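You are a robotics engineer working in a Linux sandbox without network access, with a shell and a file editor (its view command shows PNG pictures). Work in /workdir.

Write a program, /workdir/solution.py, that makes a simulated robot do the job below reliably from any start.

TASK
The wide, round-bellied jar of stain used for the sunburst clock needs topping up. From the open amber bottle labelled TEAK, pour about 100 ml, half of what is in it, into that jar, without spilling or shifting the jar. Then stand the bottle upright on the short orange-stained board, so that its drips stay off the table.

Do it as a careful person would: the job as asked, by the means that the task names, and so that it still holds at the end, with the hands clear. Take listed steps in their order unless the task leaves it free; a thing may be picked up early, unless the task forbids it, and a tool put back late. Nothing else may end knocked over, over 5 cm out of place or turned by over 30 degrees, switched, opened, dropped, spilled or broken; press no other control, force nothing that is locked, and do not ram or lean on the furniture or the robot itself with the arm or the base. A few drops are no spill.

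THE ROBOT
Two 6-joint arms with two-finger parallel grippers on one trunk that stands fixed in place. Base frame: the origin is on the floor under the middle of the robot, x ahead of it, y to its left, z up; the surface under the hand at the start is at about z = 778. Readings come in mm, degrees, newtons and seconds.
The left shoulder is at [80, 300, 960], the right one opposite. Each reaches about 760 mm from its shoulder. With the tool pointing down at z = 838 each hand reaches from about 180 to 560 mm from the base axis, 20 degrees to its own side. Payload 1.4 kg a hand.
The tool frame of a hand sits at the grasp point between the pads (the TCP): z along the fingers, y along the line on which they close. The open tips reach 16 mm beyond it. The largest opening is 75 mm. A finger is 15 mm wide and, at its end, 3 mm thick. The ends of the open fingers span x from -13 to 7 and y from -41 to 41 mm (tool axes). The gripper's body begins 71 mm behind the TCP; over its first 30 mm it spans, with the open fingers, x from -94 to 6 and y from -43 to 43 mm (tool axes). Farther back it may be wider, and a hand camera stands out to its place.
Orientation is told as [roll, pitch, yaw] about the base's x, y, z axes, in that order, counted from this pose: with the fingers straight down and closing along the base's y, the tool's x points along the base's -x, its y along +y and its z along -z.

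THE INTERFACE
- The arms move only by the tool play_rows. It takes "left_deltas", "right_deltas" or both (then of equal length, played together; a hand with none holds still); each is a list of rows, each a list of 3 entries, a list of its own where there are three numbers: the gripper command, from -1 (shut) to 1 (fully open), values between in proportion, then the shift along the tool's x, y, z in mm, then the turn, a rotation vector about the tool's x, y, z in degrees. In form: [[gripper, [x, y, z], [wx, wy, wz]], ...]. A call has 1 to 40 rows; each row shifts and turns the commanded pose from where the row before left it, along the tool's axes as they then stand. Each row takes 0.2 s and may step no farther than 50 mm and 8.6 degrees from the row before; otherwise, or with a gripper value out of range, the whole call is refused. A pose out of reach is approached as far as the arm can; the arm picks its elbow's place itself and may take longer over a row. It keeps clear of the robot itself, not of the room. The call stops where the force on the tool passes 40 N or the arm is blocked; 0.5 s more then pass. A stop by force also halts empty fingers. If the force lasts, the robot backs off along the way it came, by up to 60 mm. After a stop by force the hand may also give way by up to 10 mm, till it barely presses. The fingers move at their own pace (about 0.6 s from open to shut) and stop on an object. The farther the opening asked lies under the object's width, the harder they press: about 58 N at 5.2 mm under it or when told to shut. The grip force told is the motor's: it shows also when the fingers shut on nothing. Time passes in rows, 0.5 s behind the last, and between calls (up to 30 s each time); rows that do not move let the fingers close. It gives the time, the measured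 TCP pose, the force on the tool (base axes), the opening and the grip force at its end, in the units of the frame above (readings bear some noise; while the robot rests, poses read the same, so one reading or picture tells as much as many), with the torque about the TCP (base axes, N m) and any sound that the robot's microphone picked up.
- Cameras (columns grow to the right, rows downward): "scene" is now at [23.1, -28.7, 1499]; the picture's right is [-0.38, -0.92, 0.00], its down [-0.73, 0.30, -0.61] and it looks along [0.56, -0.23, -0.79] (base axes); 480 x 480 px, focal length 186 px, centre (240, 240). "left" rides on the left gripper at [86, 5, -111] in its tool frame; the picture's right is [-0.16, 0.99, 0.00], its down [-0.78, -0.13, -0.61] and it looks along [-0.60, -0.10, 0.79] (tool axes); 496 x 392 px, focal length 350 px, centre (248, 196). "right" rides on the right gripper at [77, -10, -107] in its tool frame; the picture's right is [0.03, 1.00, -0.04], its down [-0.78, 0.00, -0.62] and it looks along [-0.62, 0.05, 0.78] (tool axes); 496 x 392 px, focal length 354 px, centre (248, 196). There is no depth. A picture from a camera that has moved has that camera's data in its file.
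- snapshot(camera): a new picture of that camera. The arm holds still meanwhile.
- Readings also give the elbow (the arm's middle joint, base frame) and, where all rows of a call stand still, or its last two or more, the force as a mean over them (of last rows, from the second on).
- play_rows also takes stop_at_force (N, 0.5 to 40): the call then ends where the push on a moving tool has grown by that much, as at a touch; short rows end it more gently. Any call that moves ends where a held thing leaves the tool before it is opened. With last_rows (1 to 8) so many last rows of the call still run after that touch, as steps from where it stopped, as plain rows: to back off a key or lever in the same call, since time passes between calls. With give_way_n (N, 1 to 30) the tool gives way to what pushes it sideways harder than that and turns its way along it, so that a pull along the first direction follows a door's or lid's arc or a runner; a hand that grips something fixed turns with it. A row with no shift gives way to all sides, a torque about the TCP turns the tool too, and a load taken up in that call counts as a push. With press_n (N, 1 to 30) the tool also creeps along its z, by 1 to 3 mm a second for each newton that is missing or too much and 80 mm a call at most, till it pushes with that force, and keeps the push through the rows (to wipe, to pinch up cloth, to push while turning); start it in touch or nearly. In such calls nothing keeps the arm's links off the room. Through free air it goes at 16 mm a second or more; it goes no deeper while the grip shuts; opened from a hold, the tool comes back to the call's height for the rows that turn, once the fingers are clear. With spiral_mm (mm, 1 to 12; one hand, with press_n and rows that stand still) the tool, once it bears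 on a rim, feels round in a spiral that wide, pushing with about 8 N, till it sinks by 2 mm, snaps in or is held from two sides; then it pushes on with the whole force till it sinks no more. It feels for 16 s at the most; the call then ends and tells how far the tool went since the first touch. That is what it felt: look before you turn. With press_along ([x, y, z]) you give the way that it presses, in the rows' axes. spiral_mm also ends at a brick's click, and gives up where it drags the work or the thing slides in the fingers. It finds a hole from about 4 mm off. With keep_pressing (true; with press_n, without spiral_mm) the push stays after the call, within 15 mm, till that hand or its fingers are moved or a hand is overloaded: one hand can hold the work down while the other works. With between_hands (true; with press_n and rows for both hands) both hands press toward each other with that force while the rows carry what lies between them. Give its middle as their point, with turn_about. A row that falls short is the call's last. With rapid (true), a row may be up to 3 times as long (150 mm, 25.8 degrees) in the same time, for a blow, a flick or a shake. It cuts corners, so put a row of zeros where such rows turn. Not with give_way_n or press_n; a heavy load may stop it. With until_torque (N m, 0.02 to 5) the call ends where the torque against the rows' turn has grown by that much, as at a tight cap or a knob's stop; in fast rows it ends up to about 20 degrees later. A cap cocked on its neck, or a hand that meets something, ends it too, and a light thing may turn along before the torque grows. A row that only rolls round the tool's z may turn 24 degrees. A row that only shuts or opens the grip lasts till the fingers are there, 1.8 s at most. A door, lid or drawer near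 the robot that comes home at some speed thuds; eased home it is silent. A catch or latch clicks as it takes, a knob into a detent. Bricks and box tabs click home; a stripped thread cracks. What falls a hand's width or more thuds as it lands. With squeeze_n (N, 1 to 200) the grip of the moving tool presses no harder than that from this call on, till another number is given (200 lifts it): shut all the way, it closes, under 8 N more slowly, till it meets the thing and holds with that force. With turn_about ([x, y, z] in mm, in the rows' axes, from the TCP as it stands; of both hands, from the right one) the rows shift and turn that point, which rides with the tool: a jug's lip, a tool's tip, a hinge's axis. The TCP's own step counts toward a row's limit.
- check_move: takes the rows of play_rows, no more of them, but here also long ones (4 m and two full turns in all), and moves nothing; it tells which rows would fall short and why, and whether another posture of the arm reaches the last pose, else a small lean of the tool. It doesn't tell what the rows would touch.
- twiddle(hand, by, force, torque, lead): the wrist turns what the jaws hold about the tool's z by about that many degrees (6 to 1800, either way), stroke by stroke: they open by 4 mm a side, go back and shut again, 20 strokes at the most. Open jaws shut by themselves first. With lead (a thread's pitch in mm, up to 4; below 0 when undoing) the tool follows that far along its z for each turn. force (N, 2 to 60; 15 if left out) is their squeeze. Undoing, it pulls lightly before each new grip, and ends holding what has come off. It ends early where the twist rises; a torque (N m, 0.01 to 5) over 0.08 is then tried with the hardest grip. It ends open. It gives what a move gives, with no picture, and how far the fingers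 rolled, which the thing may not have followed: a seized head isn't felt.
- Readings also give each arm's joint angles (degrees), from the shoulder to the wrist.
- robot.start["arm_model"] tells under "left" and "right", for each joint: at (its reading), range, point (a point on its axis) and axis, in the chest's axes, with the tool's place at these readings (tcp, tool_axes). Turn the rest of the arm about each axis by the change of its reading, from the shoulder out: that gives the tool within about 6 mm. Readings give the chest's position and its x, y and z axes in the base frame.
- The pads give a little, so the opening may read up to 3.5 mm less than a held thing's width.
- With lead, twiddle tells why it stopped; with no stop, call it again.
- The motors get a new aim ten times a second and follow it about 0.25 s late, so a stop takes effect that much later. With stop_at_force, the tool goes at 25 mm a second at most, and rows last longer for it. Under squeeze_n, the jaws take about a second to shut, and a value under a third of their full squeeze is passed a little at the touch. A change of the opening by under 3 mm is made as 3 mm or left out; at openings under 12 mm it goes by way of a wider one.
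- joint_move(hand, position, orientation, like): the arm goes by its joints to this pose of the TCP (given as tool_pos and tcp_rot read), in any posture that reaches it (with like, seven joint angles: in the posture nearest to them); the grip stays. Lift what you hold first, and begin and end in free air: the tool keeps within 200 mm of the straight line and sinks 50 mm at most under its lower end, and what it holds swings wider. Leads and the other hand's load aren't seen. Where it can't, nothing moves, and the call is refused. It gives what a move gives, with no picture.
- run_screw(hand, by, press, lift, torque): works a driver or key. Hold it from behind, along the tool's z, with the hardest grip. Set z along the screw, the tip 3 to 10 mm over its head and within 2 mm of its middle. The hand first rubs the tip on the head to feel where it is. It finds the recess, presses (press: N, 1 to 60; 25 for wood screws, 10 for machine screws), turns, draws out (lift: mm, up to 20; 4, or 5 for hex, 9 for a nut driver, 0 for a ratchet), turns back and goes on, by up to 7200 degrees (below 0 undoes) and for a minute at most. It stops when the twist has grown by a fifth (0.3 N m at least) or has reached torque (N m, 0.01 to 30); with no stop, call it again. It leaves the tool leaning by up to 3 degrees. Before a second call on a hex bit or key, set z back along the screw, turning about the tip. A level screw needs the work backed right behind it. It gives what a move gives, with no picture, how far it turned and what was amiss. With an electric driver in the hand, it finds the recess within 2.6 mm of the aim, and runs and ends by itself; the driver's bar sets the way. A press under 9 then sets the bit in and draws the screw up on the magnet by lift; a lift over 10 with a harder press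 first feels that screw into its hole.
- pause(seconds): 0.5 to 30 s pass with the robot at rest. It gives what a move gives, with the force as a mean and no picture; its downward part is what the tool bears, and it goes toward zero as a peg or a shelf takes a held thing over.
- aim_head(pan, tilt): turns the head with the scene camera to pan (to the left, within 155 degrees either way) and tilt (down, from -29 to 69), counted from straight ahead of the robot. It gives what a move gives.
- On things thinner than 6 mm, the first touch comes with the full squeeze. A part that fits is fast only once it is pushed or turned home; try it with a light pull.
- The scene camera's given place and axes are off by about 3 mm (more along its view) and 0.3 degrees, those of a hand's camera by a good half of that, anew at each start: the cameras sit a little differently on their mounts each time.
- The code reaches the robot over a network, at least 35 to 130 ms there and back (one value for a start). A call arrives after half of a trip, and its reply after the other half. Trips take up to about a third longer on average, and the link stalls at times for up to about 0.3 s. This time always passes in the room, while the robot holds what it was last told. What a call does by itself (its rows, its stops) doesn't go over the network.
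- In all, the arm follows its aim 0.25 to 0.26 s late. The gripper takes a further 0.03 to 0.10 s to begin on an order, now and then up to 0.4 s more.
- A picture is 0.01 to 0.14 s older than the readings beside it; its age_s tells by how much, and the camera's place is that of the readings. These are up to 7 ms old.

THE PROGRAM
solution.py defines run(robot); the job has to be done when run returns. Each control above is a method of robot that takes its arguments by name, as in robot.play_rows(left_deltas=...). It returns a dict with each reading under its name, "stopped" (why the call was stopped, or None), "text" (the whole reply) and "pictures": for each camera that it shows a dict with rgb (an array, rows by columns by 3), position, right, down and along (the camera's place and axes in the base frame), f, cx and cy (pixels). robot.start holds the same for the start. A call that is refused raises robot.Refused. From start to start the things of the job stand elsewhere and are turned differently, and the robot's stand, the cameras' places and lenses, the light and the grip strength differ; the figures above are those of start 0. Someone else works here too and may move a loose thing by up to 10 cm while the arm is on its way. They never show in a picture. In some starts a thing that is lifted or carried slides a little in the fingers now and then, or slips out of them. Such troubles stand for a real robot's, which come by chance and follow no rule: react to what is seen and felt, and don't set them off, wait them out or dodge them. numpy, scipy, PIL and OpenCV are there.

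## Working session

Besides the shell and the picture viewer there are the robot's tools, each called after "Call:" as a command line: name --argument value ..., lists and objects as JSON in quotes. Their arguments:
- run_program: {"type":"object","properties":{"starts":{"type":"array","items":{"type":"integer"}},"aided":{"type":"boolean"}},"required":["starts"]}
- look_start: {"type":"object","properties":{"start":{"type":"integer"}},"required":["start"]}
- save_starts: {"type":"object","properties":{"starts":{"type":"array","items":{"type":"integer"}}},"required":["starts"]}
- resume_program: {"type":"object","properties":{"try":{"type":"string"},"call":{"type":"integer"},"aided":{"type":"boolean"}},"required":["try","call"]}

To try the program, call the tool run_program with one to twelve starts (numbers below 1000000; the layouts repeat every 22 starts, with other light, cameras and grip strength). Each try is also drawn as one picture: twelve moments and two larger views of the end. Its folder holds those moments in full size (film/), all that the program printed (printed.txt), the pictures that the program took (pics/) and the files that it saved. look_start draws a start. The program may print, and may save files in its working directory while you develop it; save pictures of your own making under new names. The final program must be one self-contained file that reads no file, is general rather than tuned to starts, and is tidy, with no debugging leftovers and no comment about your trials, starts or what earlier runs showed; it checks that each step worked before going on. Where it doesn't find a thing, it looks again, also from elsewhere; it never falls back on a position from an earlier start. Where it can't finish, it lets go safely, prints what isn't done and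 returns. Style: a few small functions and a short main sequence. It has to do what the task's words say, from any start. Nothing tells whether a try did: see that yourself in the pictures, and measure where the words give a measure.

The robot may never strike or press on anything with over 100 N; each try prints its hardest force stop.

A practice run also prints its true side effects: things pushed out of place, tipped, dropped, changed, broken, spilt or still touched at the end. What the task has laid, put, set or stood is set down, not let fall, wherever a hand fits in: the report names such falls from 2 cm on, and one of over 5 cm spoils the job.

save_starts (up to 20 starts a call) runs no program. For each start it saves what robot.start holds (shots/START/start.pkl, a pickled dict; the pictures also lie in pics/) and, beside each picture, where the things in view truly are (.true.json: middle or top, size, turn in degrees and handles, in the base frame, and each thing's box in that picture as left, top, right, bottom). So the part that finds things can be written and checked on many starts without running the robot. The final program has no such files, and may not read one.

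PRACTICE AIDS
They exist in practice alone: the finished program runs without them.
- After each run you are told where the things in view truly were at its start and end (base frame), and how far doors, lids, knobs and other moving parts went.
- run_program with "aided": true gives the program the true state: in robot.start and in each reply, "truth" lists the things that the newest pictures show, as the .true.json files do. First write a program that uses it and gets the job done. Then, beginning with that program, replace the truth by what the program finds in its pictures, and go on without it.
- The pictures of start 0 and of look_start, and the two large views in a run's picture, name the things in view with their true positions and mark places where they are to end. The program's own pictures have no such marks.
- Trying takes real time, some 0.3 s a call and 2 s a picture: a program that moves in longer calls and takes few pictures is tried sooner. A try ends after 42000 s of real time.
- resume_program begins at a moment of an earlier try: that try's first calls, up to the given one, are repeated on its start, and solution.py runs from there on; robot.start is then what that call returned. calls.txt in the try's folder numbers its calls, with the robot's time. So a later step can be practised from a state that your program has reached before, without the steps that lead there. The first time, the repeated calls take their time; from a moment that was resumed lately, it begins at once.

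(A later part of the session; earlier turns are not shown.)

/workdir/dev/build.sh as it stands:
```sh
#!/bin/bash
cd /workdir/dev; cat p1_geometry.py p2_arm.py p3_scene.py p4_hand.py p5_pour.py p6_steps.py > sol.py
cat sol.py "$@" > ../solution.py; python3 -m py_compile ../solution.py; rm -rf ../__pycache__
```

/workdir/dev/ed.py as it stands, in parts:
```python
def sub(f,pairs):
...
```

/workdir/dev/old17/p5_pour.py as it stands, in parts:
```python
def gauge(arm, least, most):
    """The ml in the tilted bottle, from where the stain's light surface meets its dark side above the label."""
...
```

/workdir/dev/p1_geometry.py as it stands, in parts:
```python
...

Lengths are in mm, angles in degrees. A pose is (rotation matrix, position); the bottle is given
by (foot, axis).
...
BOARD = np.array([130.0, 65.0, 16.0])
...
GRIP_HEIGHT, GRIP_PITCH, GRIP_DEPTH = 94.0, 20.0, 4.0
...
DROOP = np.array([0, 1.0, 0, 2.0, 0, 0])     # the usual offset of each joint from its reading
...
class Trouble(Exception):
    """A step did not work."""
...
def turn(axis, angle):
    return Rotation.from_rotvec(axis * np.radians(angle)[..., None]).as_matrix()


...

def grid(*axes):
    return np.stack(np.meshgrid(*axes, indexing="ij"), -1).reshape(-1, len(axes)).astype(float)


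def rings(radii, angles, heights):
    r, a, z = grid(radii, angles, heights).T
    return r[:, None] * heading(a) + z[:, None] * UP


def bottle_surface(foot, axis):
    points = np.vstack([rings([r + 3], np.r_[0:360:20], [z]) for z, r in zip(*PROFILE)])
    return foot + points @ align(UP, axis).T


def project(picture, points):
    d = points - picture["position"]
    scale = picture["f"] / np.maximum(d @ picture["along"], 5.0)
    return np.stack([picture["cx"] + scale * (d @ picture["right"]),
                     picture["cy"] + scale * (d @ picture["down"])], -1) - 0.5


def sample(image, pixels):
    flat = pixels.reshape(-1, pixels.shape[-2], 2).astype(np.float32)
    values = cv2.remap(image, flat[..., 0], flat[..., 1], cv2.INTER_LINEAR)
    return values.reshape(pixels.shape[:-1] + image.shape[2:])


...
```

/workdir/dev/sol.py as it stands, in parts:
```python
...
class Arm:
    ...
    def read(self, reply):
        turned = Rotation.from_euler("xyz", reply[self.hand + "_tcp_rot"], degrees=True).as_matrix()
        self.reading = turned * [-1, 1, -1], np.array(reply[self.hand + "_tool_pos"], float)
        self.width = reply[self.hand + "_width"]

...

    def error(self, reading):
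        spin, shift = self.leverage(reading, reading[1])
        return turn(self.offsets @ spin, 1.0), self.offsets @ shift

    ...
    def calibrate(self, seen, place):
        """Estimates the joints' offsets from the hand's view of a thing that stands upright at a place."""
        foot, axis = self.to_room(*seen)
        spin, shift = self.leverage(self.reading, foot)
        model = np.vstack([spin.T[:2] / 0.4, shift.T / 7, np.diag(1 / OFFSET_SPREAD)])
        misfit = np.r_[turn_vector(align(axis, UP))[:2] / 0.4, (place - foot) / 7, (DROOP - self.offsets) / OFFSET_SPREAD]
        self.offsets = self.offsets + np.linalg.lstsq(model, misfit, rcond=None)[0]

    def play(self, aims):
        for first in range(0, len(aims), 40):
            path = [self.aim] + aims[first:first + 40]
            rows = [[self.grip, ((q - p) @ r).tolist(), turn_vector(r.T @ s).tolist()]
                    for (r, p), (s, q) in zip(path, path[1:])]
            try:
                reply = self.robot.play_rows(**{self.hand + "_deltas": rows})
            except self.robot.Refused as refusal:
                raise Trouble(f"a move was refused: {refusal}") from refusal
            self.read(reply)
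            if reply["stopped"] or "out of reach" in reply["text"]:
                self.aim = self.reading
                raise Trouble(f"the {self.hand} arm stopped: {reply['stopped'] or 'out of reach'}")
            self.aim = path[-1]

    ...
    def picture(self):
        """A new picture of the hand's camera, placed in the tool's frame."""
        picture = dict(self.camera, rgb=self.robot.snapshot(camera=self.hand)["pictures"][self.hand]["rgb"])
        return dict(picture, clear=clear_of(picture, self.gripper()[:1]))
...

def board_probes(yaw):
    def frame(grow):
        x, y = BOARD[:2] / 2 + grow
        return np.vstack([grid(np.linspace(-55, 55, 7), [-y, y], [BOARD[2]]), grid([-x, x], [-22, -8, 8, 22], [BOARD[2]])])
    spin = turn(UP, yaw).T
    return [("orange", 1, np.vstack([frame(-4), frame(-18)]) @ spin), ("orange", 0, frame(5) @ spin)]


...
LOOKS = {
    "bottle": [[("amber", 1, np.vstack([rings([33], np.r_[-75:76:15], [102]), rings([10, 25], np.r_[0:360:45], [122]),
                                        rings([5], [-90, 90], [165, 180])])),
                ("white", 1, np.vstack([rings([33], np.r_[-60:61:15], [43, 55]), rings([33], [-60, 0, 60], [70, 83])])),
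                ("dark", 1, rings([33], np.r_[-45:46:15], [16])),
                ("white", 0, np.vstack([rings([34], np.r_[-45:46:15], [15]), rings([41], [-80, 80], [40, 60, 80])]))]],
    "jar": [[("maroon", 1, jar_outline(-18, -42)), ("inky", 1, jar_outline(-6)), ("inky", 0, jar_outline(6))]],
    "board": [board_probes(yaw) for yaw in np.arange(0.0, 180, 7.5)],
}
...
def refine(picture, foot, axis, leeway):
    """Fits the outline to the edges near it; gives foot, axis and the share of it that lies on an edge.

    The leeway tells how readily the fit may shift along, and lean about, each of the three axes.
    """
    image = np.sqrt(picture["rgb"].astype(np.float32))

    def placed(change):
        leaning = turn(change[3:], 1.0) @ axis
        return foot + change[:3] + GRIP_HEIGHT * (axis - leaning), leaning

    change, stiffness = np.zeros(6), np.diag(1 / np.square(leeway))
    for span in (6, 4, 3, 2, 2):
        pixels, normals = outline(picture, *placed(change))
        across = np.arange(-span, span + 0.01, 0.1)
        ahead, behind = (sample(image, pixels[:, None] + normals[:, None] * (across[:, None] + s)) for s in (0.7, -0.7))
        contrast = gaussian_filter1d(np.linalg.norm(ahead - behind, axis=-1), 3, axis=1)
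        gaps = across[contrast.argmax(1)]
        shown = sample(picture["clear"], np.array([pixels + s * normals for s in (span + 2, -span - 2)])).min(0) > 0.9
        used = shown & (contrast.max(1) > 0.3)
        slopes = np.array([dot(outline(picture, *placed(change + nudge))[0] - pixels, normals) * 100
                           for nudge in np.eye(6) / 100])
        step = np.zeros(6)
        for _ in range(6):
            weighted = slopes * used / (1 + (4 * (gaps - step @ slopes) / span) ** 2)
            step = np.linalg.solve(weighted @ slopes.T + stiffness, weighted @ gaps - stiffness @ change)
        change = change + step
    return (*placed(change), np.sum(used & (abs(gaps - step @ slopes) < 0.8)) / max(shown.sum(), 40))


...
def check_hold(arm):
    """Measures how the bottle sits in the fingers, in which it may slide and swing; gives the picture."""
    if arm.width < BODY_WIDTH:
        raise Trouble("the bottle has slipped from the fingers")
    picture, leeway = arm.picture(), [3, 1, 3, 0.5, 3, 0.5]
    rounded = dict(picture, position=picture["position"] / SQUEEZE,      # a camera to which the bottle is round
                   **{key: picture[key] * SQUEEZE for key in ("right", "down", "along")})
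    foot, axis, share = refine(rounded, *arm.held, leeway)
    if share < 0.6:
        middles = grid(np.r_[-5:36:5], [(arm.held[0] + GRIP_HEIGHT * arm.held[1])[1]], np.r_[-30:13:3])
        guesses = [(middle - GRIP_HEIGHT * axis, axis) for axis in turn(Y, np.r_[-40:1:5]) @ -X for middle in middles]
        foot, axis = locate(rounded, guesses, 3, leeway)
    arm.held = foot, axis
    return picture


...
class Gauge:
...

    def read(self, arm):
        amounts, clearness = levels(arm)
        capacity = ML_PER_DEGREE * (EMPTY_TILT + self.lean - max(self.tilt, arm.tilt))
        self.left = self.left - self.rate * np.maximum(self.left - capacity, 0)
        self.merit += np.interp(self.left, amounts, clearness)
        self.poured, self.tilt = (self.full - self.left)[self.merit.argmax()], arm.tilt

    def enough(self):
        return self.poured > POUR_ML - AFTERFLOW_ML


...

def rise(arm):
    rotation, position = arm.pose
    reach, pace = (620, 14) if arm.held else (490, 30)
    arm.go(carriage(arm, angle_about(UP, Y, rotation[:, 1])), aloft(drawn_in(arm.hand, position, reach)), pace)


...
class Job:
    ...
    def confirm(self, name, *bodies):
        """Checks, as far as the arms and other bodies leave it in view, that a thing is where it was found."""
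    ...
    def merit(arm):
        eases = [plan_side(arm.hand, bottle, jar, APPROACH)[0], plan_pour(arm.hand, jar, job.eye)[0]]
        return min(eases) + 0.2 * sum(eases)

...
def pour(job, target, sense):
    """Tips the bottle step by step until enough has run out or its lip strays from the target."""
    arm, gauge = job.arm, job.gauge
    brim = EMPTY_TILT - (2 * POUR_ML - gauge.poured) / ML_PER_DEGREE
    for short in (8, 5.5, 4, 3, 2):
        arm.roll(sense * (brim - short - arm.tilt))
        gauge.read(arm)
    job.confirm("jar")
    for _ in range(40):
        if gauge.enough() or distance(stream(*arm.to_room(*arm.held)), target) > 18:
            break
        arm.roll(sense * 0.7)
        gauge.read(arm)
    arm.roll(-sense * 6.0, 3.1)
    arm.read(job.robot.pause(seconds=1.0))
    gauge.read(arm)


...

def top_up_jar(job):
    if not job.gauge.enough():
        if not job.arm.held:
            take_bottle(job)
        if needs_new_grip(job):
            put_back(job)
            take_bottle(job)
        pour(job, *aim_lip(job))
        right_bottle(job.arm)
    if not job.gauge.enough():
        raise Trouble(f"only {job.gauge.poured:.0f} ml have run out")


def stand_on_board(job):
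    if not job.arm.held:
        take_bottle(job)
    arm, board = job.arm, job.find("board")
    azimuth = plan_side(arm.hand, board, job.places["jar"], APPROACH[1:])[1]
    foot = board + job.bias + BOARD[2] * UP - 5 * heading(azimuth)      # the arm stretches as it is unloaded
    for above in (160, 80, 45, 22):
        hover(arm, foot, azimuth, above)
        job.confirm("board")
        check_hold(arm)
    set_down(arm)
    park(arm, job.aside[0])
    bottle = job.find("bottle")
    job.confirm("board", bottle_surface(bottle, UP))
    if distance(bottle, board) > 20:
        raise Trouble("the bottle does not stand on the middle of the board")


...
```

```bash
cd /workdir/dev; for r in ../runs/01[89]_*; do grep gauge $r/notes.txt | awk 'NR==5{printf "%s ",$14}'; done; echo; python3 - <<'E'
from ed import sub
sub('p1_geometry.py',[("def project(picture, points):\n",'def project(picture, points):\n    """The pixels at which points show in a picture."""\n'),
("def sample(image, pixels):\n",'def sample(image, pixels):\n    """An image\'s values at fractional pixels."""\n'),
("def grid(*axes):\n",'def grid(*axes):\n    """All combinations of the given values, one to a row."""\n'),
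("def bottle_surface(foot, axis):\n",'def bottle_surface(foot, axis):\n    """Points that just enclose the bottle."""\n'),
('''Lengths are in mm''','''The scene camera finds the bottle, the jar and the board, and watches that they stay put. The hand's
camera guides the grip, follows the bottle in the fingers and reads the stain's level while pouring.

Lengths are in mm''')])
sub('p2_arm.py',[("(place - foot) / 7, (DROOP","(place - foot) / 7,\n                       (DROOP"),
("    def play(self, aims):\n",'    def play(self, aims):\n        """Commands the poses, one to a row."""\n'),
("    def error(self, reading):\n",'    def error(self, reading):\n        """The turn and the shift from a pose as it is read to the true one."""\n')])
sub('p3_scene.py',[("def board_probes(yaw):\n",'def board_probes(yaw):\n    """The look of the board at a yaw: orange within its edges and not around them."""\n'),
("[BOARD[2]]), grid([-x, x]","[BOARD[2]]),\n                          grid([-x, x]"),
(('''    "bottle": [[("amber"''','''    "jar": [['''),'''    "bottle": [[
        ("amber", 1, np.vstack([rings([33], np.r_[-75:76:15], [102]), rings([10, 25], np.r_[0:360:45], [122]),
                                rings([5], [-90, 90], [165, 180])])),
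        ("white", 1, np.vstack([rings([33], np.r_[-60:61:15], [43, 55]), rings([33], [-60, 0, 60], [70, 83])])),
        ("dark", 1, rings([33], np.r_[-45:46:15], [16])),
        ("white", 0, np.vstack([rings([34], np.r_[-45:46:15], [15]), rings([41], [-80, 80], [40, 60, 80])]))]],
''')])
sub('p4_hand.py',[("(across[:, None] + s)) for s in (0.7, -0.7))","(across[:, None] + s))\n                         for s in (0.7, -0.7))"),
('''        shown = sample(picture["clear"], np.array([pixels + s * normals for s in (span + 2, -span - 2)])).min(0) > 0.9
''','''        ends = np.array([pixels + s * normals for s in (span + 2, -span - 2)])
        shown = sample(picture["clear"], ends).min(0) > 0.9
'''),
('''        guesses = [(middle - GRIP_HEIGHT * axis, axis) for axis in turn(Y, np.r_[-40:1:5]) @ -X for middle in middles]
''','''        axes = turn(Y, np.r_[-40:1:5]) @ -X
        guesses = [(middle - GRIP_HEIGHT * axis, axis) for axis in axes for middle in middles]
''')])
sub('p5_pour.py',[("    def read(self, arm):\n",'    def read(self, arm):\n        """Drains every course by one step and weighs it against a new picture."""\n'),
("    def enough(self):","    def sees_level(self):\n        return self.merit.max() > 0.04\n\n    def enough(self):")])
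sub('p6_steps.py',[("def rise(arm):\n",'def rise(arm):\n    """Raises a hand clear of all that stands on the table."""\n'),
("def top_up_jar(job):\n",'def top_up_jar(job):\n    """Takes the bottle, unless it is well in hand, and pours what is still wanted into the jar."""\n'),
("def stand_on_board(job):\n",'def stand_on_board(job):\n    """Stands the bottle on the middle of the board, clears the hand away and checks the result."""\n'),
('''        gauge.read(arm)
    job.confirm("jar")''','''        gauge.read(arm)
    if not gauge.sees_level():
        raise Trouble("the stain's level does not show in the bottle")
    job.confirm("jar")''')])
E
./build.sh; cmp sol.py ../solution.py; wc ../solution.py; grep -n -B3 -A1 "^# ------" sol.py | head -70
```

```text
0.15 0.15 0.23 0.10 0.20 0.25 0.28 0.13 0.19 0.26 0.23 0.16 0.28 0.15 0.22 0.28 0.15 0.20 
  882  5225 40344 ../solution.py
39-    """A step did not work."""
40-
41-
42:# ---------------------------------------------------------------- geometry
43-
--
129-    return clear
130-
131-
132:# ---------------------------------------------------------------- the arms
133-
--
295-        """A new picture of the hand's camera, placed in the tool's frame."""
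296-        picture = dict(self.camera, rgb=self.robot.snapshot(camera=self.hand)["pictures"][self.hand]["rgb"])
297-        return dict(picture, clear=clear_of(picture, self.gripper()[:1]))
298:# ---------------------------------------------------------------- the scene camera
299-
--
380-    return foot
381-
382-
383:# ---------------------------------------------------------------- the hand's camera
384-
--
539-        return self.poured > POUR_ML - AFTERFLOW_ML
540-
541-
542:# ---------------------------------------------------------------- choosing the hand and its directions
543-
--
593-    return max(plans)
594-
595-
596:# ---------------------------------------------------------------- moves
597-
--
653-    rise(arm)
654-
655-
656:# ---------------------------------------------------------------- the job
657-
```

Call:
run_program --starts '[4400,4401,4402,4403,4404,4405,4406,4407,4408,4409,4410]'

```text
start 4400: the program ran to its end; ended at 133 s after 111 calls; force stops 0; side effects: none; picture: runs/020_start4400/film.png
truly, at the start (base frame, mm): teak stain bottle middle [289.0, -99.0, 872.0], turned 15.0 degrees; round stain jar middle [645.0, 4.0, 840.0], turned -89.0 degrees; stained sample board middle [368.0, 43.0, 786.0], turned 44.0 degrees; lid middle [335.0, -222.0, 786.0], turned -132.0 degrees; pencilled offcut middle [560.0, -351.0, 787.0], turned -8.0 degrees; red jar lid middle [583.0, -208.0, 785.0], turned -43.0 degrees; wide wax brush middle [592.0, -447.0, 783.0], turned -5.0 degrees; blue stain brush middle [607.0, -520.0, 783.0], turned 3.0 degrees; red stain brush middle [701.0, 244.0, 806.0], turned 0.0 degrees; pine trial board middle [727.0, -215.0, 786.0], turned -116.0 degrees; red setting wheel middle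 [744.0, 300.0, 810.0], turned to -0.0 degrees (shut 0.0, open 360.0); stirring stick middle [633.0, -572.0, 780.0], turned 1.0 degrees; sanding block middle [751.0, -436.0, 793.0], turned -106.0 degrees; stained batten middle [776.0, 370.0, 783.0], turned -89.0 degrees; sunburst wall clock middle [810.0, 408.0, 795.0], turned -89.0 degrees
truly, at the end (base frame, mm): teak stain bottle middle [367.0, 41.0, 888.0], turned 33.0 degrees; round stain jar middle [645.0, 4.0, 840.0], turned -89.0 degrees; stained sample board middle [368.0, 43.0, 786.0], turned 44.0 degrees
truly, parts that move: red setting wheel turns from 0 (shut) to 360 (open) degrees: -0 at the start, -0 to -0 on the way, -0 at the end
Poured about 110 ml; the bottle stands on the board.

start 4401: the program ran to its end; ended at 133 s after 111 calls; force stops 0; side effects: none; picture: runs/020_start4401/film.png
truly, at the start (base frame, mm): teak stain bottle middle [264.0, -159.0, 870.0], turned 25.0 degrees; round stain jar middle [644.0, -40.0, 837.0], turned -94.0 degrees; stained sample board middle [351.0, 119.0, 784.0], turned -98.0 degrees; lid middle [339.0, -263.0, 784.0], turned -128.0 degrees; pencilled offcut middle [517.0, -381.0, 785.0], turned -29.0 degrees; red jar lid middle [542.0, -232.0, 783.0], turned -151.0 degrees; wide wax brush middle [564.0, -498.0, 781.0], turned -6.0 degrees; pine trial board middle [668.0, -255.0, 784.0], turned -98.0 degrees; blue stain brush middle [559.0, -558.0, 781.0], turned -2.0 degrees; red stain brush middle [721.0, 194.0, 804.0], turned -5.0 degrees; sanding block middle [724.0, -412.0, 791.0], turned -133.0 degrees; stirring stick middle [580.0, -613.0, 778.0], turned -4.0 degrees; stained batten middle [807.0, 313.0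, 781.0], turned -94.0 degrees; sunburst wall clock middle [844.0, 347.0, 793.0], turned -94.0 degrees; mixing cup middle [834.0, -227.0, 811.0], turned -65.0 degrees
truly, at the end (base frame, mm): teak stain bottle middle [358.0, 119.0, 886.0], turned 29.0 degrees; round stain jar middle [644.0, -40.0, 837.0], turned -94.0 degrees; stained sample board middle [351.0, 119.0, 784.0], turned -98.0 degrees
Poured about 105 ml; the bottle stands on the board.

start 4402: the program ran to its end; ended at 134 s after 111 calls; force stops 0; side effects: none; picture: runs/020_start4402/film.png
truly, at the start (base frame, mm): teak stain bottle middle [435.0, -110.0, 873.0], turned 85.0 degrees; round stain jar middle [653.0, -11.0, 841.0], turned -97.0 degrees; stained sample board middle [398.0, 2.0, 787.0], turned 6.0 degrees; lid middle [340.0, -229.0, 787.0], turned -61.0 degrees; pencilled offcut middle [541.0, -356.0, 788.0], turned -8.0 degrees; wide wax brush middle [530.0, -447.0, 784.0], turned 0.0 degrees; red jar lid middle [568.0, -202.0, 786.0], turned -137.0 degrees; blue stain brush middle [548.0, -526.0, 784.0], turned -5.0 degrees; pine trial board middle [708.0, -257.0, 787.0], turned -92.0 degrees; stirring stick middle [567.0, -581.0, 781.0], turned -7.0 degrees; red stain brush middle [739.0, 219.0, 807.0], turned -7.0 degrees; sanding block middle [733.0, -442.0, 794.0], turned -95.0 degrees; mixing cup middle [813.0, -287.0, 815.0], turned -152.0 degrees; stained batten middle [829.0, 335.0, 784.0], turned -97.0 degrees
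truly, at the end (base frame, mm): teak stain bottle middle [398.0, 5.0, 889.0], turned 73.0 degrees; round stain jar middle [653.0, -11.0, 841.0], turned -97.0 degrees; stained sample board middle [398.0, 2.0, 787.0], turned 6.0 degrees
Poured about 104 ml; the bottle stands on the board.

start 4403: the program ran to its end; ended at 142 s after 123 calls; force stops 0; side effects: none; picture: runs/020_start4403/film.png
truly, at the start (base frame, mm): teak stain bottle middle [239.0, 627.0, 881.0], turned 177.0 degrees; round stain jar middle [95.0, 910.0, 848.0], turned -3.0 degrees; stained sample board middle [-8.0, 599.0, 795.0], turned -82.0 degrees; lid middle [356.0, 657.0, 795.0], turned -9.0 degrees
truly, at the end (base frame, mm): teak stain bottle middle [-1.0, 591.0, 897.0], turned -144.0 degrees; round stain jar middle [95.0, 910.0, 848.0], turned -3.0 degrees; stained sample board middle [-8.0, 599.0, 795.0], turned -82.0 degrees
Trying again: the board seems to have been moved.
Poured about 102 ml; the bottle stands on the board.

start 4404: the program ran to its end; ended at 151 s after 120 calls; force stops 0; side effects: none; picture: runs/020_start4404/film.png
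truly, at the start (base frame, mm): teak stain bottle middle [254.0, -116.0, 870.0], turned -119.0 degrees; round stain jar middle [655.0, 24.0, 837.0], turned -92.0 degrees; stained sample board middle [379.0, -1.0, 784.0], turned -79.0 degrees; lid middle [347.0, -304.0, 784.0], turned -69.0 degrees; pencilled offcut middle [561.0, -338.0, 785.0], turned 4.0 degrees; red jar lid middle [584.0, -204.0, 783.0], turned -143.0 degrees; wide wax brush middle [592.0, -437.0, 781.0], turned -4.0 degrees; blue stain brush middle [560.0, -501.0, 781.0], turned -2.0 degrees; red stain brush middle [724.0, 260.0, 803.0], turned -3.0 degrees; stirring stick middle [612.0, -551.0, 778.0], turned -2.0 degrees; pine trial board middle [721.0, -216.0, 784.0], turned -80.0 degrees; sanding block middle [756.0, -391.0, 791.0], turned -88.0 degrees; stained batten middle [806.0, 382.0, 781.0], turned -92.0 degrees; sunburst wall clock middle [842.0, 418.0, 793.0], turned -92.0 degrees
truly, at the end (base frame, mm): teak stain bottle middle [381.0, -3.0, 886.0], turned -104.0 degrees; round stain jar middle [655.0, 24.0, 837.0], turned -92.0 degrees; stained sample board middle [379.0, -1.0, 784.0], turned -79.0 degrees
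Poured about 106 ml; the bottle stands on the board.

start 4405: the program ran to its end; ended at 174 s after 120 calls; force stops 0; side effects: none; picture: runs/020_start4405/film.png
truly, at the start (base frame, mm): teak stain bottle middle [500.0, 513.0, 880.0], turned -129.0 degrees; round stain jar middle [498.0, 761.0, 847.0], turned -41.0 degrees; stained sample board middle [220.0, 649.0, 794.0], turned 90.0 degrees; lid middle [543.0, 392.0, 794.0], turned -22.0 degrees
truly, at the end (base frame, mm): teak stain bottle middle [216.0, 652.0, 896.0], turned -53.0 degrees; round stain jar middle [498.0, 761.0, 847.0], turned -41.0 degrees; stained sample board middle [220.0, 649.0, 794.0], turned 90.0 degrees; lid middle [543.0, 392.0, 794.0], turned -22.0 degrees; pencilled offcut middle [734.0, 478.0, 795.0], turned 45.0 degrees; red jar lid middle [630.0, 545.0, 793.0], turned -71.0 degrees
Poured about 100 ml; the bottle stands on the board.

start 4406: the program ran to its end; ended at 178 s after 132 calls; force stops 0; side effects: none; picture: runs/020_start4406/film.png
truly, at the start (base frame, mm): teak stain bottle middle [32.0, -716.0, 879.0], turned 16.0 degrees; round stain jar middle [139.0, -892.0, 846.0], turned -78.0 degrees; stained sample board middle [256.0, -649.0, 793.0], turned 92.0 degrees
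truly, at the end (base frame, mm): teak stain bottle middle [258.0, -649.0, 895.0], turned 48.0 degrees; round stain jar middle [139.0, -892.0, 846.0], turned -78.0 degrees; stained sample board middle [256.0, -649.0, 793.0], turned 92.0 degrees
truly, parts that move: red setting wheel turns from 0 (shut) to 360 (open) degrees: -0 at the start, -0 to -0 on the way, -0 at the end
Trying again: the bottle seems to have been moved.
Poured about 107 ml; the bottle stands on the board.

start 4407: the program ran to its end; ended at 135 s after 111 calls; force stops 0; side effects: none; picture: runs/020_start4407/film.png
truly, at the start (base frame, mm): teak stain bottle middle [436.0, -139.0, 870.0], turned 104.0 degrees; round stain jar middle [714.0, 14.0, 837.0], turned -92.0 degrees; stained sample board middle [417.0, 88.0, 784.0], turned -83.0 degrees; lid middle [458.0, -290.0, 784.0], turned -61.0 degrees; pencilled offcut middle [624.0, -328.0, 785.0], turned -19.0 degrees; wide wax brush middle [640.0, -419.0, 781.0], turned -18.0 degrees; blue stain brush middle [650.0, -508.0, 781.0], turned 0.0 degrees; red jar lid middle [707.0, -195.0, 783.0], turned -66.0 degrees; stirring stick middle [673.0, -562.0, 778.0], turned -2.0 degrees; red stain brush middle [782.0, 250.0, 803.0], turned -3.0 degrees; sanding block middle [796.0, -407.0, 791.0], turned -67.0 degrees; pine trial board middle [820.0, -233.0, 784.0], turned -99.0 degrees
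truly, at the end (base frame, mm): teak stain bottle middle [418.0, 85.0, 886.0], turned 101.0 degrees; round stain jar middle [714.0, 14.0, 837.0], turned -92.0 degrees; stained sample board middle [417.0, 88.0, 784.0], turned -83.0 degrees
Poured about 105 ml; the bottle stands on the board.

start 4408: the program ran to its end; ended at 168 s after 137 calls; force stops 0; side effects: none; picture: runs/020_start4408/film.png
truly, at the start (base frame, mm): teak stain bottle middle [463.0, -83.0, 872.0], turned -39.0 degrees; round stain jar middle [662.0, 60.0, 839.0], turned -83.0 degrees; stained sample board middle [399.0, 84.0, 786.0], turned 169.0 degrees; lid middle [358.0, -228.0, 786.0], turned -105.0 degrees; pencilled offcut middle [624.0, -301.0, 787.0], turned -13.0 degrees; red jar lid middle [618.0, -143.0, 785.0], turned -110.0 degrees; red stain brush middle [693.0, 304.0, 806.0], turned 6.0 degrees; wide wax brush middle [670.0, -405.0, 783.0], turned 5.0 degrees; stirring stick middle [668.0, -524.0, 780.0], turned 7.0 degrees; stained batten middle [754.0, 437.0, 783.0], turned -83.0 degrees; sunburst wall clock middle [785.0, 478.0, 795.0], turned -83.0 degrees; sanding block middle [807.0, -329.0, 793.0], turned -75.0 degrees; pine trial board middle [781.0, -157.0, 786.0], turned -90.0 degrees; upper newspaper sheet middle [820.0, 243.0, 778.0], its own corners [[448.0, 461.0, 779.0], [535.0, -82.0, 778.0], [1192.0, 24.0, 778.0], [1104.0, 567.0, 779.0]], 100% lying open
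truly, at the end (base frame, mm): teak stain bottle middle [396.0, 83.0, 888.0], turned -54.0 degrees; round stain jar middle [662.0, 60.0, 839.0], turned -83.0 degrees; stained sample board middle [399.0, 84.0, 786.0], turned 169.0 degrees
Trying again: the cameras disagree about where the bottle stands.
Poured about 104 ml; the bottle stands on the board.

start 4409: the program ran to its end; ended at 152 s after 129 calls; force stops 0; side effects: none; picture: runs/020_start4409/film.png
truly, at the start (base frame, mm): teak stain bottle middle [480.0, -217.0, 882.0], turned 107.0 degrees; round stain jar middle [673.0, 56.0, 850.0], turned -87.0 degrees; stained sample board middle [337.0, 64.0, 796.0], turned -108.0 degrees; lid middle [361.0, -218.0, 796.0], turned -77.0 degrees; red stain brush middle [721.0, 297.0, 816.0], turned 2.0 degrees; pencilled offcut middle [630.0, -310.0, 797.0], turned -1.0 degrees; red jar lid middle [612.0, -182.0, 795.0], turned -52.0 degrees; wide wax brush middle [651.0, -394.0, 793.0], turned -6.0 degrees; stained batten middle [791.0, 426.0, 793.0], turned -87.0 degrees; sunburst wall clock middle [825.0, 464.0, 805.0], turned -87.0 degrees
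truly, at the end (base frame, mm): teak stain bottle middle [338.0, 64.0, 898.0], turned 140.0 degrees; round stain jar middle [673.0, 56.0, 849.0], turned -87.0 degrees; stained sample board middle [337.0, 64.0, 796.0], turned -108.0 degrees
truly, parts that move: red setting wheel turns from 0 (shut) to 360 (open) degrees: -0 at the start, -0 to -0 on the way, -0 at the end
Trying again: the bottle seems to have been moved.
Poured about 109 ml; the bottle stands on the board.

start 4410: the program ran to its end; ended at 129 s after 110 calls; force stops 0; side effects: none; picture: runs/020_start4410/film.png
truly, at the start (base frame, mm): teak stain bottle middle [371.0, -21.0, 869.0], turned -18.0 degrees; round stain jar middle [667.0, 76.0, 836.0], turned -84.0 degrees; stained sample board middle [321.0, 135.0, 783.0], turned 119.0 degrees; lid middle [449.0, -290.0, 783.0], turned -74.0 degrees; pencilled offcut middle [640.0, -307.0, 784.0], turned 10.0 degrees; red jar lid middle [603.0, -168.0, 782.0], turned -64.0 degrees; wide wax brush middle [672.0, -389.0, 780.0], turned 4.0 degrees; red stain brush middle [700.0, 320.0, 802.0], turned 5.0 degrees; pine trial board middle [722.0, -162.0, 783.0], turned -83.0 degrees; stirring stick middle [709.0, -499.0, 777.0], turned 6.0 degrees; stained batten middle [763.0, 452.0, 779.0], turned -84.0 degrees; sunburst wall clock middle [794.0, 493.0, 791.0], turned -84.0 degrees; upper newspaper sheet middle [826.0, 258.0, 775.0], its own corners [[456.0, 479.0, 775.0], [539.0, -65.0, 775.0], [1197.0, 36.0, 775.0], [1113.0, 580.0, 776.0]], 100% lying open; sanding block middle [835.0, -324.0, 790.0], turned -90.0 degrees
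truly, at the end (base frame, mm): teak stain bottle middle [324.0, 136.0, 885.0], turned -31.0 degrees; round stain jar middle [667.0, 76.0, 836.0], turned -84.0 degrees; stained sample board middle [321.0, 135.0, 783.0], turned 119.0 degrees
Poured about 105 ml; the bottle stands on the board.
```

View /workdir/runs/020_start4405/film.png

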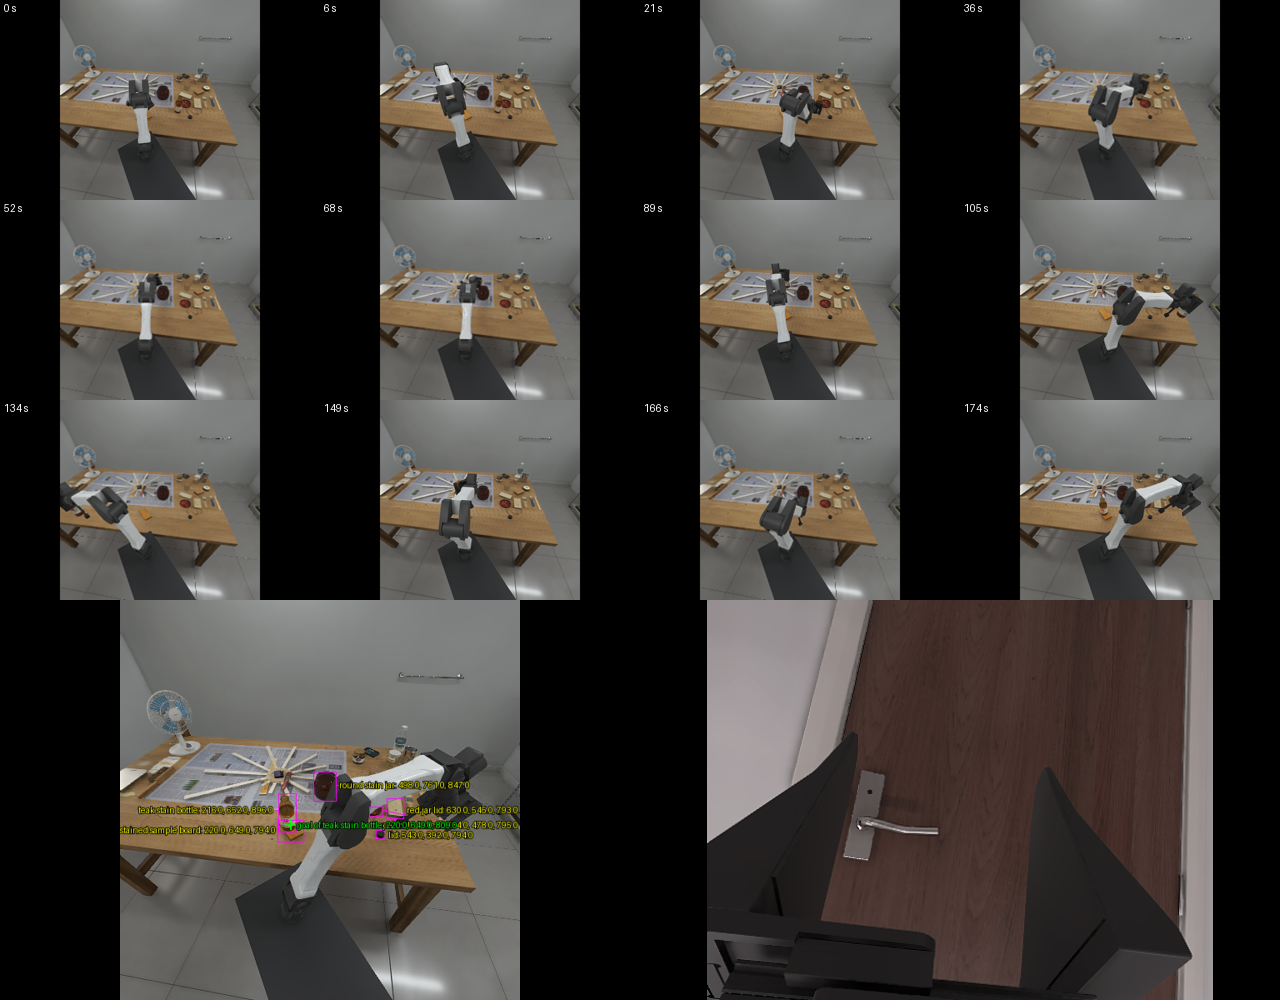

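```bash
cd /workdir/runs; cut -c1-110 020_start4405/calls.txt | awk 'NR<12 || NR>78' | grep -v snapshot | head -50
```

```text
1 3.2 s play_rows
2 5.8 s play_rows
5 8.7 s play_rows
6 14.9 s play_rows
9 18.0 s play_rows
80 82.0 s play_rows
81 89.4 s play_rows
83 98.3 s play_rows
84 103.1 s play_rows
85 103.9 s play_rows
86 104.9 s aim_head
88 114.0 s play_rows
89 122.6 s play_rows
90 125.4 s play_rows
91 134.0 s play_rows
92 136.2 s play_rows
93 137.3 s aim_head
95 146.1 s play_rows
96 148.7 s play_rows
99 151.3 s play_rows
102 153.6 s play_rows
105 156.2 s play_rows
108 157.2 s play_rows
109 158.0 s play_rows
110 158.8 s play_rows
111 159.6 s play_rows
112 160.4 s play_rows
113 161.2 s play_rows
114 162.0 s play_rows
115 163.3 s play_rows
116 165.5 s play_rows
117 168.5 s play_rows
118 174.1 s play_rows
```

```bash
cd /workdir/dev; printf '\n\n' | cat - p3_scene.py > t && mv t p3_scene.py; ./build.sh; cmp sol.py ../solution.py; sed -n 1,40p ../solution.py; sed -n 750,884p ../solution.py
```

```text
"""Pours about 100 ml of teak stain into the round jar and stands the bottle on the stained board.

The scene camera finds the bottle, the jar and the board, and watches that they stay put. The hand's
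camera guides the grip, follows the bottle in the fingers and reads the stain's level while pouring.

Lengths are in mm, angles in degrees. A pose is (rotation matrix, position); the bottle is given
by (foot, axis).
"""
from contextlib import suppress

import cv2
import numpy as np
from scipy.ndimage import gaussian_filter1d
from scipy.spatial.transform import Rotation

POUR_ML = 100.0
AFTERFLOW_ML = 10.0                 # what still runs out while the bottle is tipped back
X, Y, UP = np.eye(3)
SIDE = {"left": 1, "right": -1}
TABLE = 778.0                       # nominal: the hand's camera and touch give the working heights
BOARD = np.array([130.0, 65.0, 16.0])
JAR_HEIGHT, BOTTLE_HEIGHT = 122.5, 188.0
PROFILE = ([0, 8, 110, 114, 121, 128, 136, 166, BOTTLE_HEIGHT],     # the bottle's heights and radii
           [29, 33.2, 33.2, 32.7, 32.5, 31.4, 28.1, 14.5, 14.5])
LABEL_EDGES = [34.4, 91.1, 110.6]
GRIP_HEIGHT, GRIP_PITCH, GRIP_DEPTH = 94.0, 20.0, 4.0
SQUEEZE = np.array([1, 0.945, 1])   # how the bottle gives in the grip, along the tool's axes
BODY_WIDTH = 52.0                   # the least opening of a hand that holds the bottle's body
CLEAR_HEIGHT = 270.0                # of the hand over the table, clear of all that stands there
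APPROACH = [(170, 160, 66.0), (95, 40), (55, 0), (28, 0), (0, 0)]     # behind and above the grip; pitch
READY_TILT = 68.0                   # the bottle's tilt at which the stain is still far from the lip
EMPTY_TILT, ML_PER_DEGREE = 97.7, 17.5      # what the nearly level bottle keeps back at a tilt
WRIST = np.array([-44.0, 0, -166.3])    # on the axis of the wrist's roll, in the tool's frame
DROOP = np.array([0, 1.0, 0, 2.0, 0, 0])     # the usual offset of each joint from its reading
OFFSET_SPREAD = np.array([0.8, 0.8, 0.8, 1.5, 1.5, 2.5])


class Trouble(Exception):
    """A step did not work."""


def aim_lip(job):
    """Brings the tilted bottle's lip over the jar; gives the stream's target and the sense of roll."""
    arm, jar = job.arm, job.bias + (job.places["jar"] if "jar" in job.views else job.find("jar"))
    _, azimuth, sense = plan_pour(arm.hand, jar, job.eye)
    target = over_mouth(arm.hand, jar)
    stand_off(arm, pouring_pose(target, arm.held, azimuth, sense, READY_TILT)[1], azimuth, sense)
    job.confirm("jar")
    check_hold(arm)
    for _ in range(3):
        rotation, position = pouring_pose(target, arm.held, azimuth, sense, READY_TILT)
        arm.go(rotation, position + 25 * UP, 12)
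        check_hold(arm)
        if distance(pouring_pose(target, arm.held, azimuth, sense, READY_TILT)[1], arm.pose[1]) < 9:
            break
    for _ in range(6):
        low = position[2] - arm.pose[1][2]
        if abs(low + 1) > 4:
            arm.play([(arm.aim[0], arm.aim[1] + share * low * UP) for share in (0.3, 0.7, 1)])
    if needs_new_grip(job):
        raise Trouble("the bottle has slid in the fingers")
    return target, sense


def pour(job, target, sense):
    """Tips the bottle step by step until enough has run out or its lip strays from the target."""
    arm, gauge = job.arm, job.gauge
    brim = EMPTY_TILT - (2 * POUR_ML - gauge.poured) / ML_PER_DEGREE
    for short in (8, 5.5, 4, 3, 2):
        arm.roll(sense * (brim - short - arm.tilt))
        gauge.read(arm)
    if not gauge.sees_level():
        raise Trouble("the stain's level does not show in the bottle")
    job.confirm("jar")
    for _ in range(40):
        if gauge.enough() or distance(stream(*arm.to_room(*arm.held)), target) > 18:
            break
        arm.roll(sense * 0.7)
        gauge.read(arm)
    arm.roll(-sense * 6.0, 3.1)
    arm.read(job.robot.pause(seconds=1.0))
    gauge.read(arm)


def right_bottle(arm):
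    """Rolls a tipped bottle back while its lip is still over the jar, then raises it upright."""
    sense = np.sign(arm.pose[0][2, 1])
    if arm.tilt > READY_TILT:
        arm.roll(sense * (READY_TILT - arm.tilt))
    if arm.tilt > 30:
        stand_off(arm, arm.pose[1], angle_about(UP, X, arm.pose[0][:, 2]), sense)
    else:
        rise(arm)


def top_up_jar(job):
    """Takes the bottle, unless it is well in hand, and pours what is still wanted into the jar."""
    if not job.gauge.enough():
        if not job.arm.held:
            take_bottle(job)
        if needs_new_grip(job):
            put_back(job)
            take_bottle(job)
        pour(job, *aim_lip(job))
        right_bottle(job.arm)
    if not job.gauge.enough():
        raise Trouble(f"only {job.gauge.poured:.0f} ml have run out")


def stand_on_board(job):
    """Stands the bottle on the middle of the board, clears the hand away and checks the result."""
    if not job.arm.held:
        take_bottle(job)
    arm, board = job.arm, job.find("board")
    azimuth = plan_side(arm.hand, board, job.places["jar"], APPROACH[1:])[1]
    foot = board + job.bias + BOARD[2] * UP - 5 * heading(azimuth)      # the arm stretches as it is unloaded
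    for above in (160, 80, 45, 22):
        hover(arm, foot, azimuth, above)
        job.confirm("board")
        check_hold(arm)
    set_down(arm)
    park(arm, job.aside[0])
    bottle = job.find("bottle")
    job.confirm("board", bottle_surface(bottle, UP))
    if distance(bottle, board) > 20:
        raise Trouble("the bottle does not stand on the middle of the board")


def put_back(job):
    """Stands the bottle where it was taken."""
    for above in (175, 80, 35):
        hover(job.arm, *job.origin, above)
    set_down(job.arm)


def recover(job):
    """Brings the working hand clear of the table, with the bottle upright if it still has it by the body."""
    arm = job.arm
    if arm.held:
        arm.read(job.robot.pause(seconds=1.0))
    if arm.held and arm.width > BODY_WIDTH:
        right_bottle(arm)
    elif arm.held and arm.width > 15 and arm.pose[1][2] > job.origin[0][2] + BOTTLE_HEIGHT - 10:     # by the neck
        arm.held = arm.to_tool(arm.pose[1] - (BOTTLE_HEIGHT - 15) * UP, UP)
        put_back(job)
    else:
        withdraw(arm)


def attempt(job, step, tries=5):
    """Does a step; after a trouble it gets clear and begins the step anew."""
    for left in reversed(range(tries)):
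        try:
            return step(job)
        except Trouble as trouble:
            recover(job)
            if not left:
                raise
            print(f"Trying again: {trouble}.")


def run(robot):
    job, undone = Job(robot), ["pouring the stain into the jar", "standing the bottle on the board"]
    try:
        for arm in job.arms:
            rise(arm)
        for step in (top_up_jar, stand_on_board):
            attempt(job, step)
            undone.pop(0)
        print(f"Poured about {job.gauge.poured:.0f} ml; the bottle stands on the board.")
    except Trouble as trouble:
        print(f"Not done: {' and '.join(undone)}, as {trouble}.")
        if job.arm.held:
            with suppress(Trouble):
                put_back(job)
```

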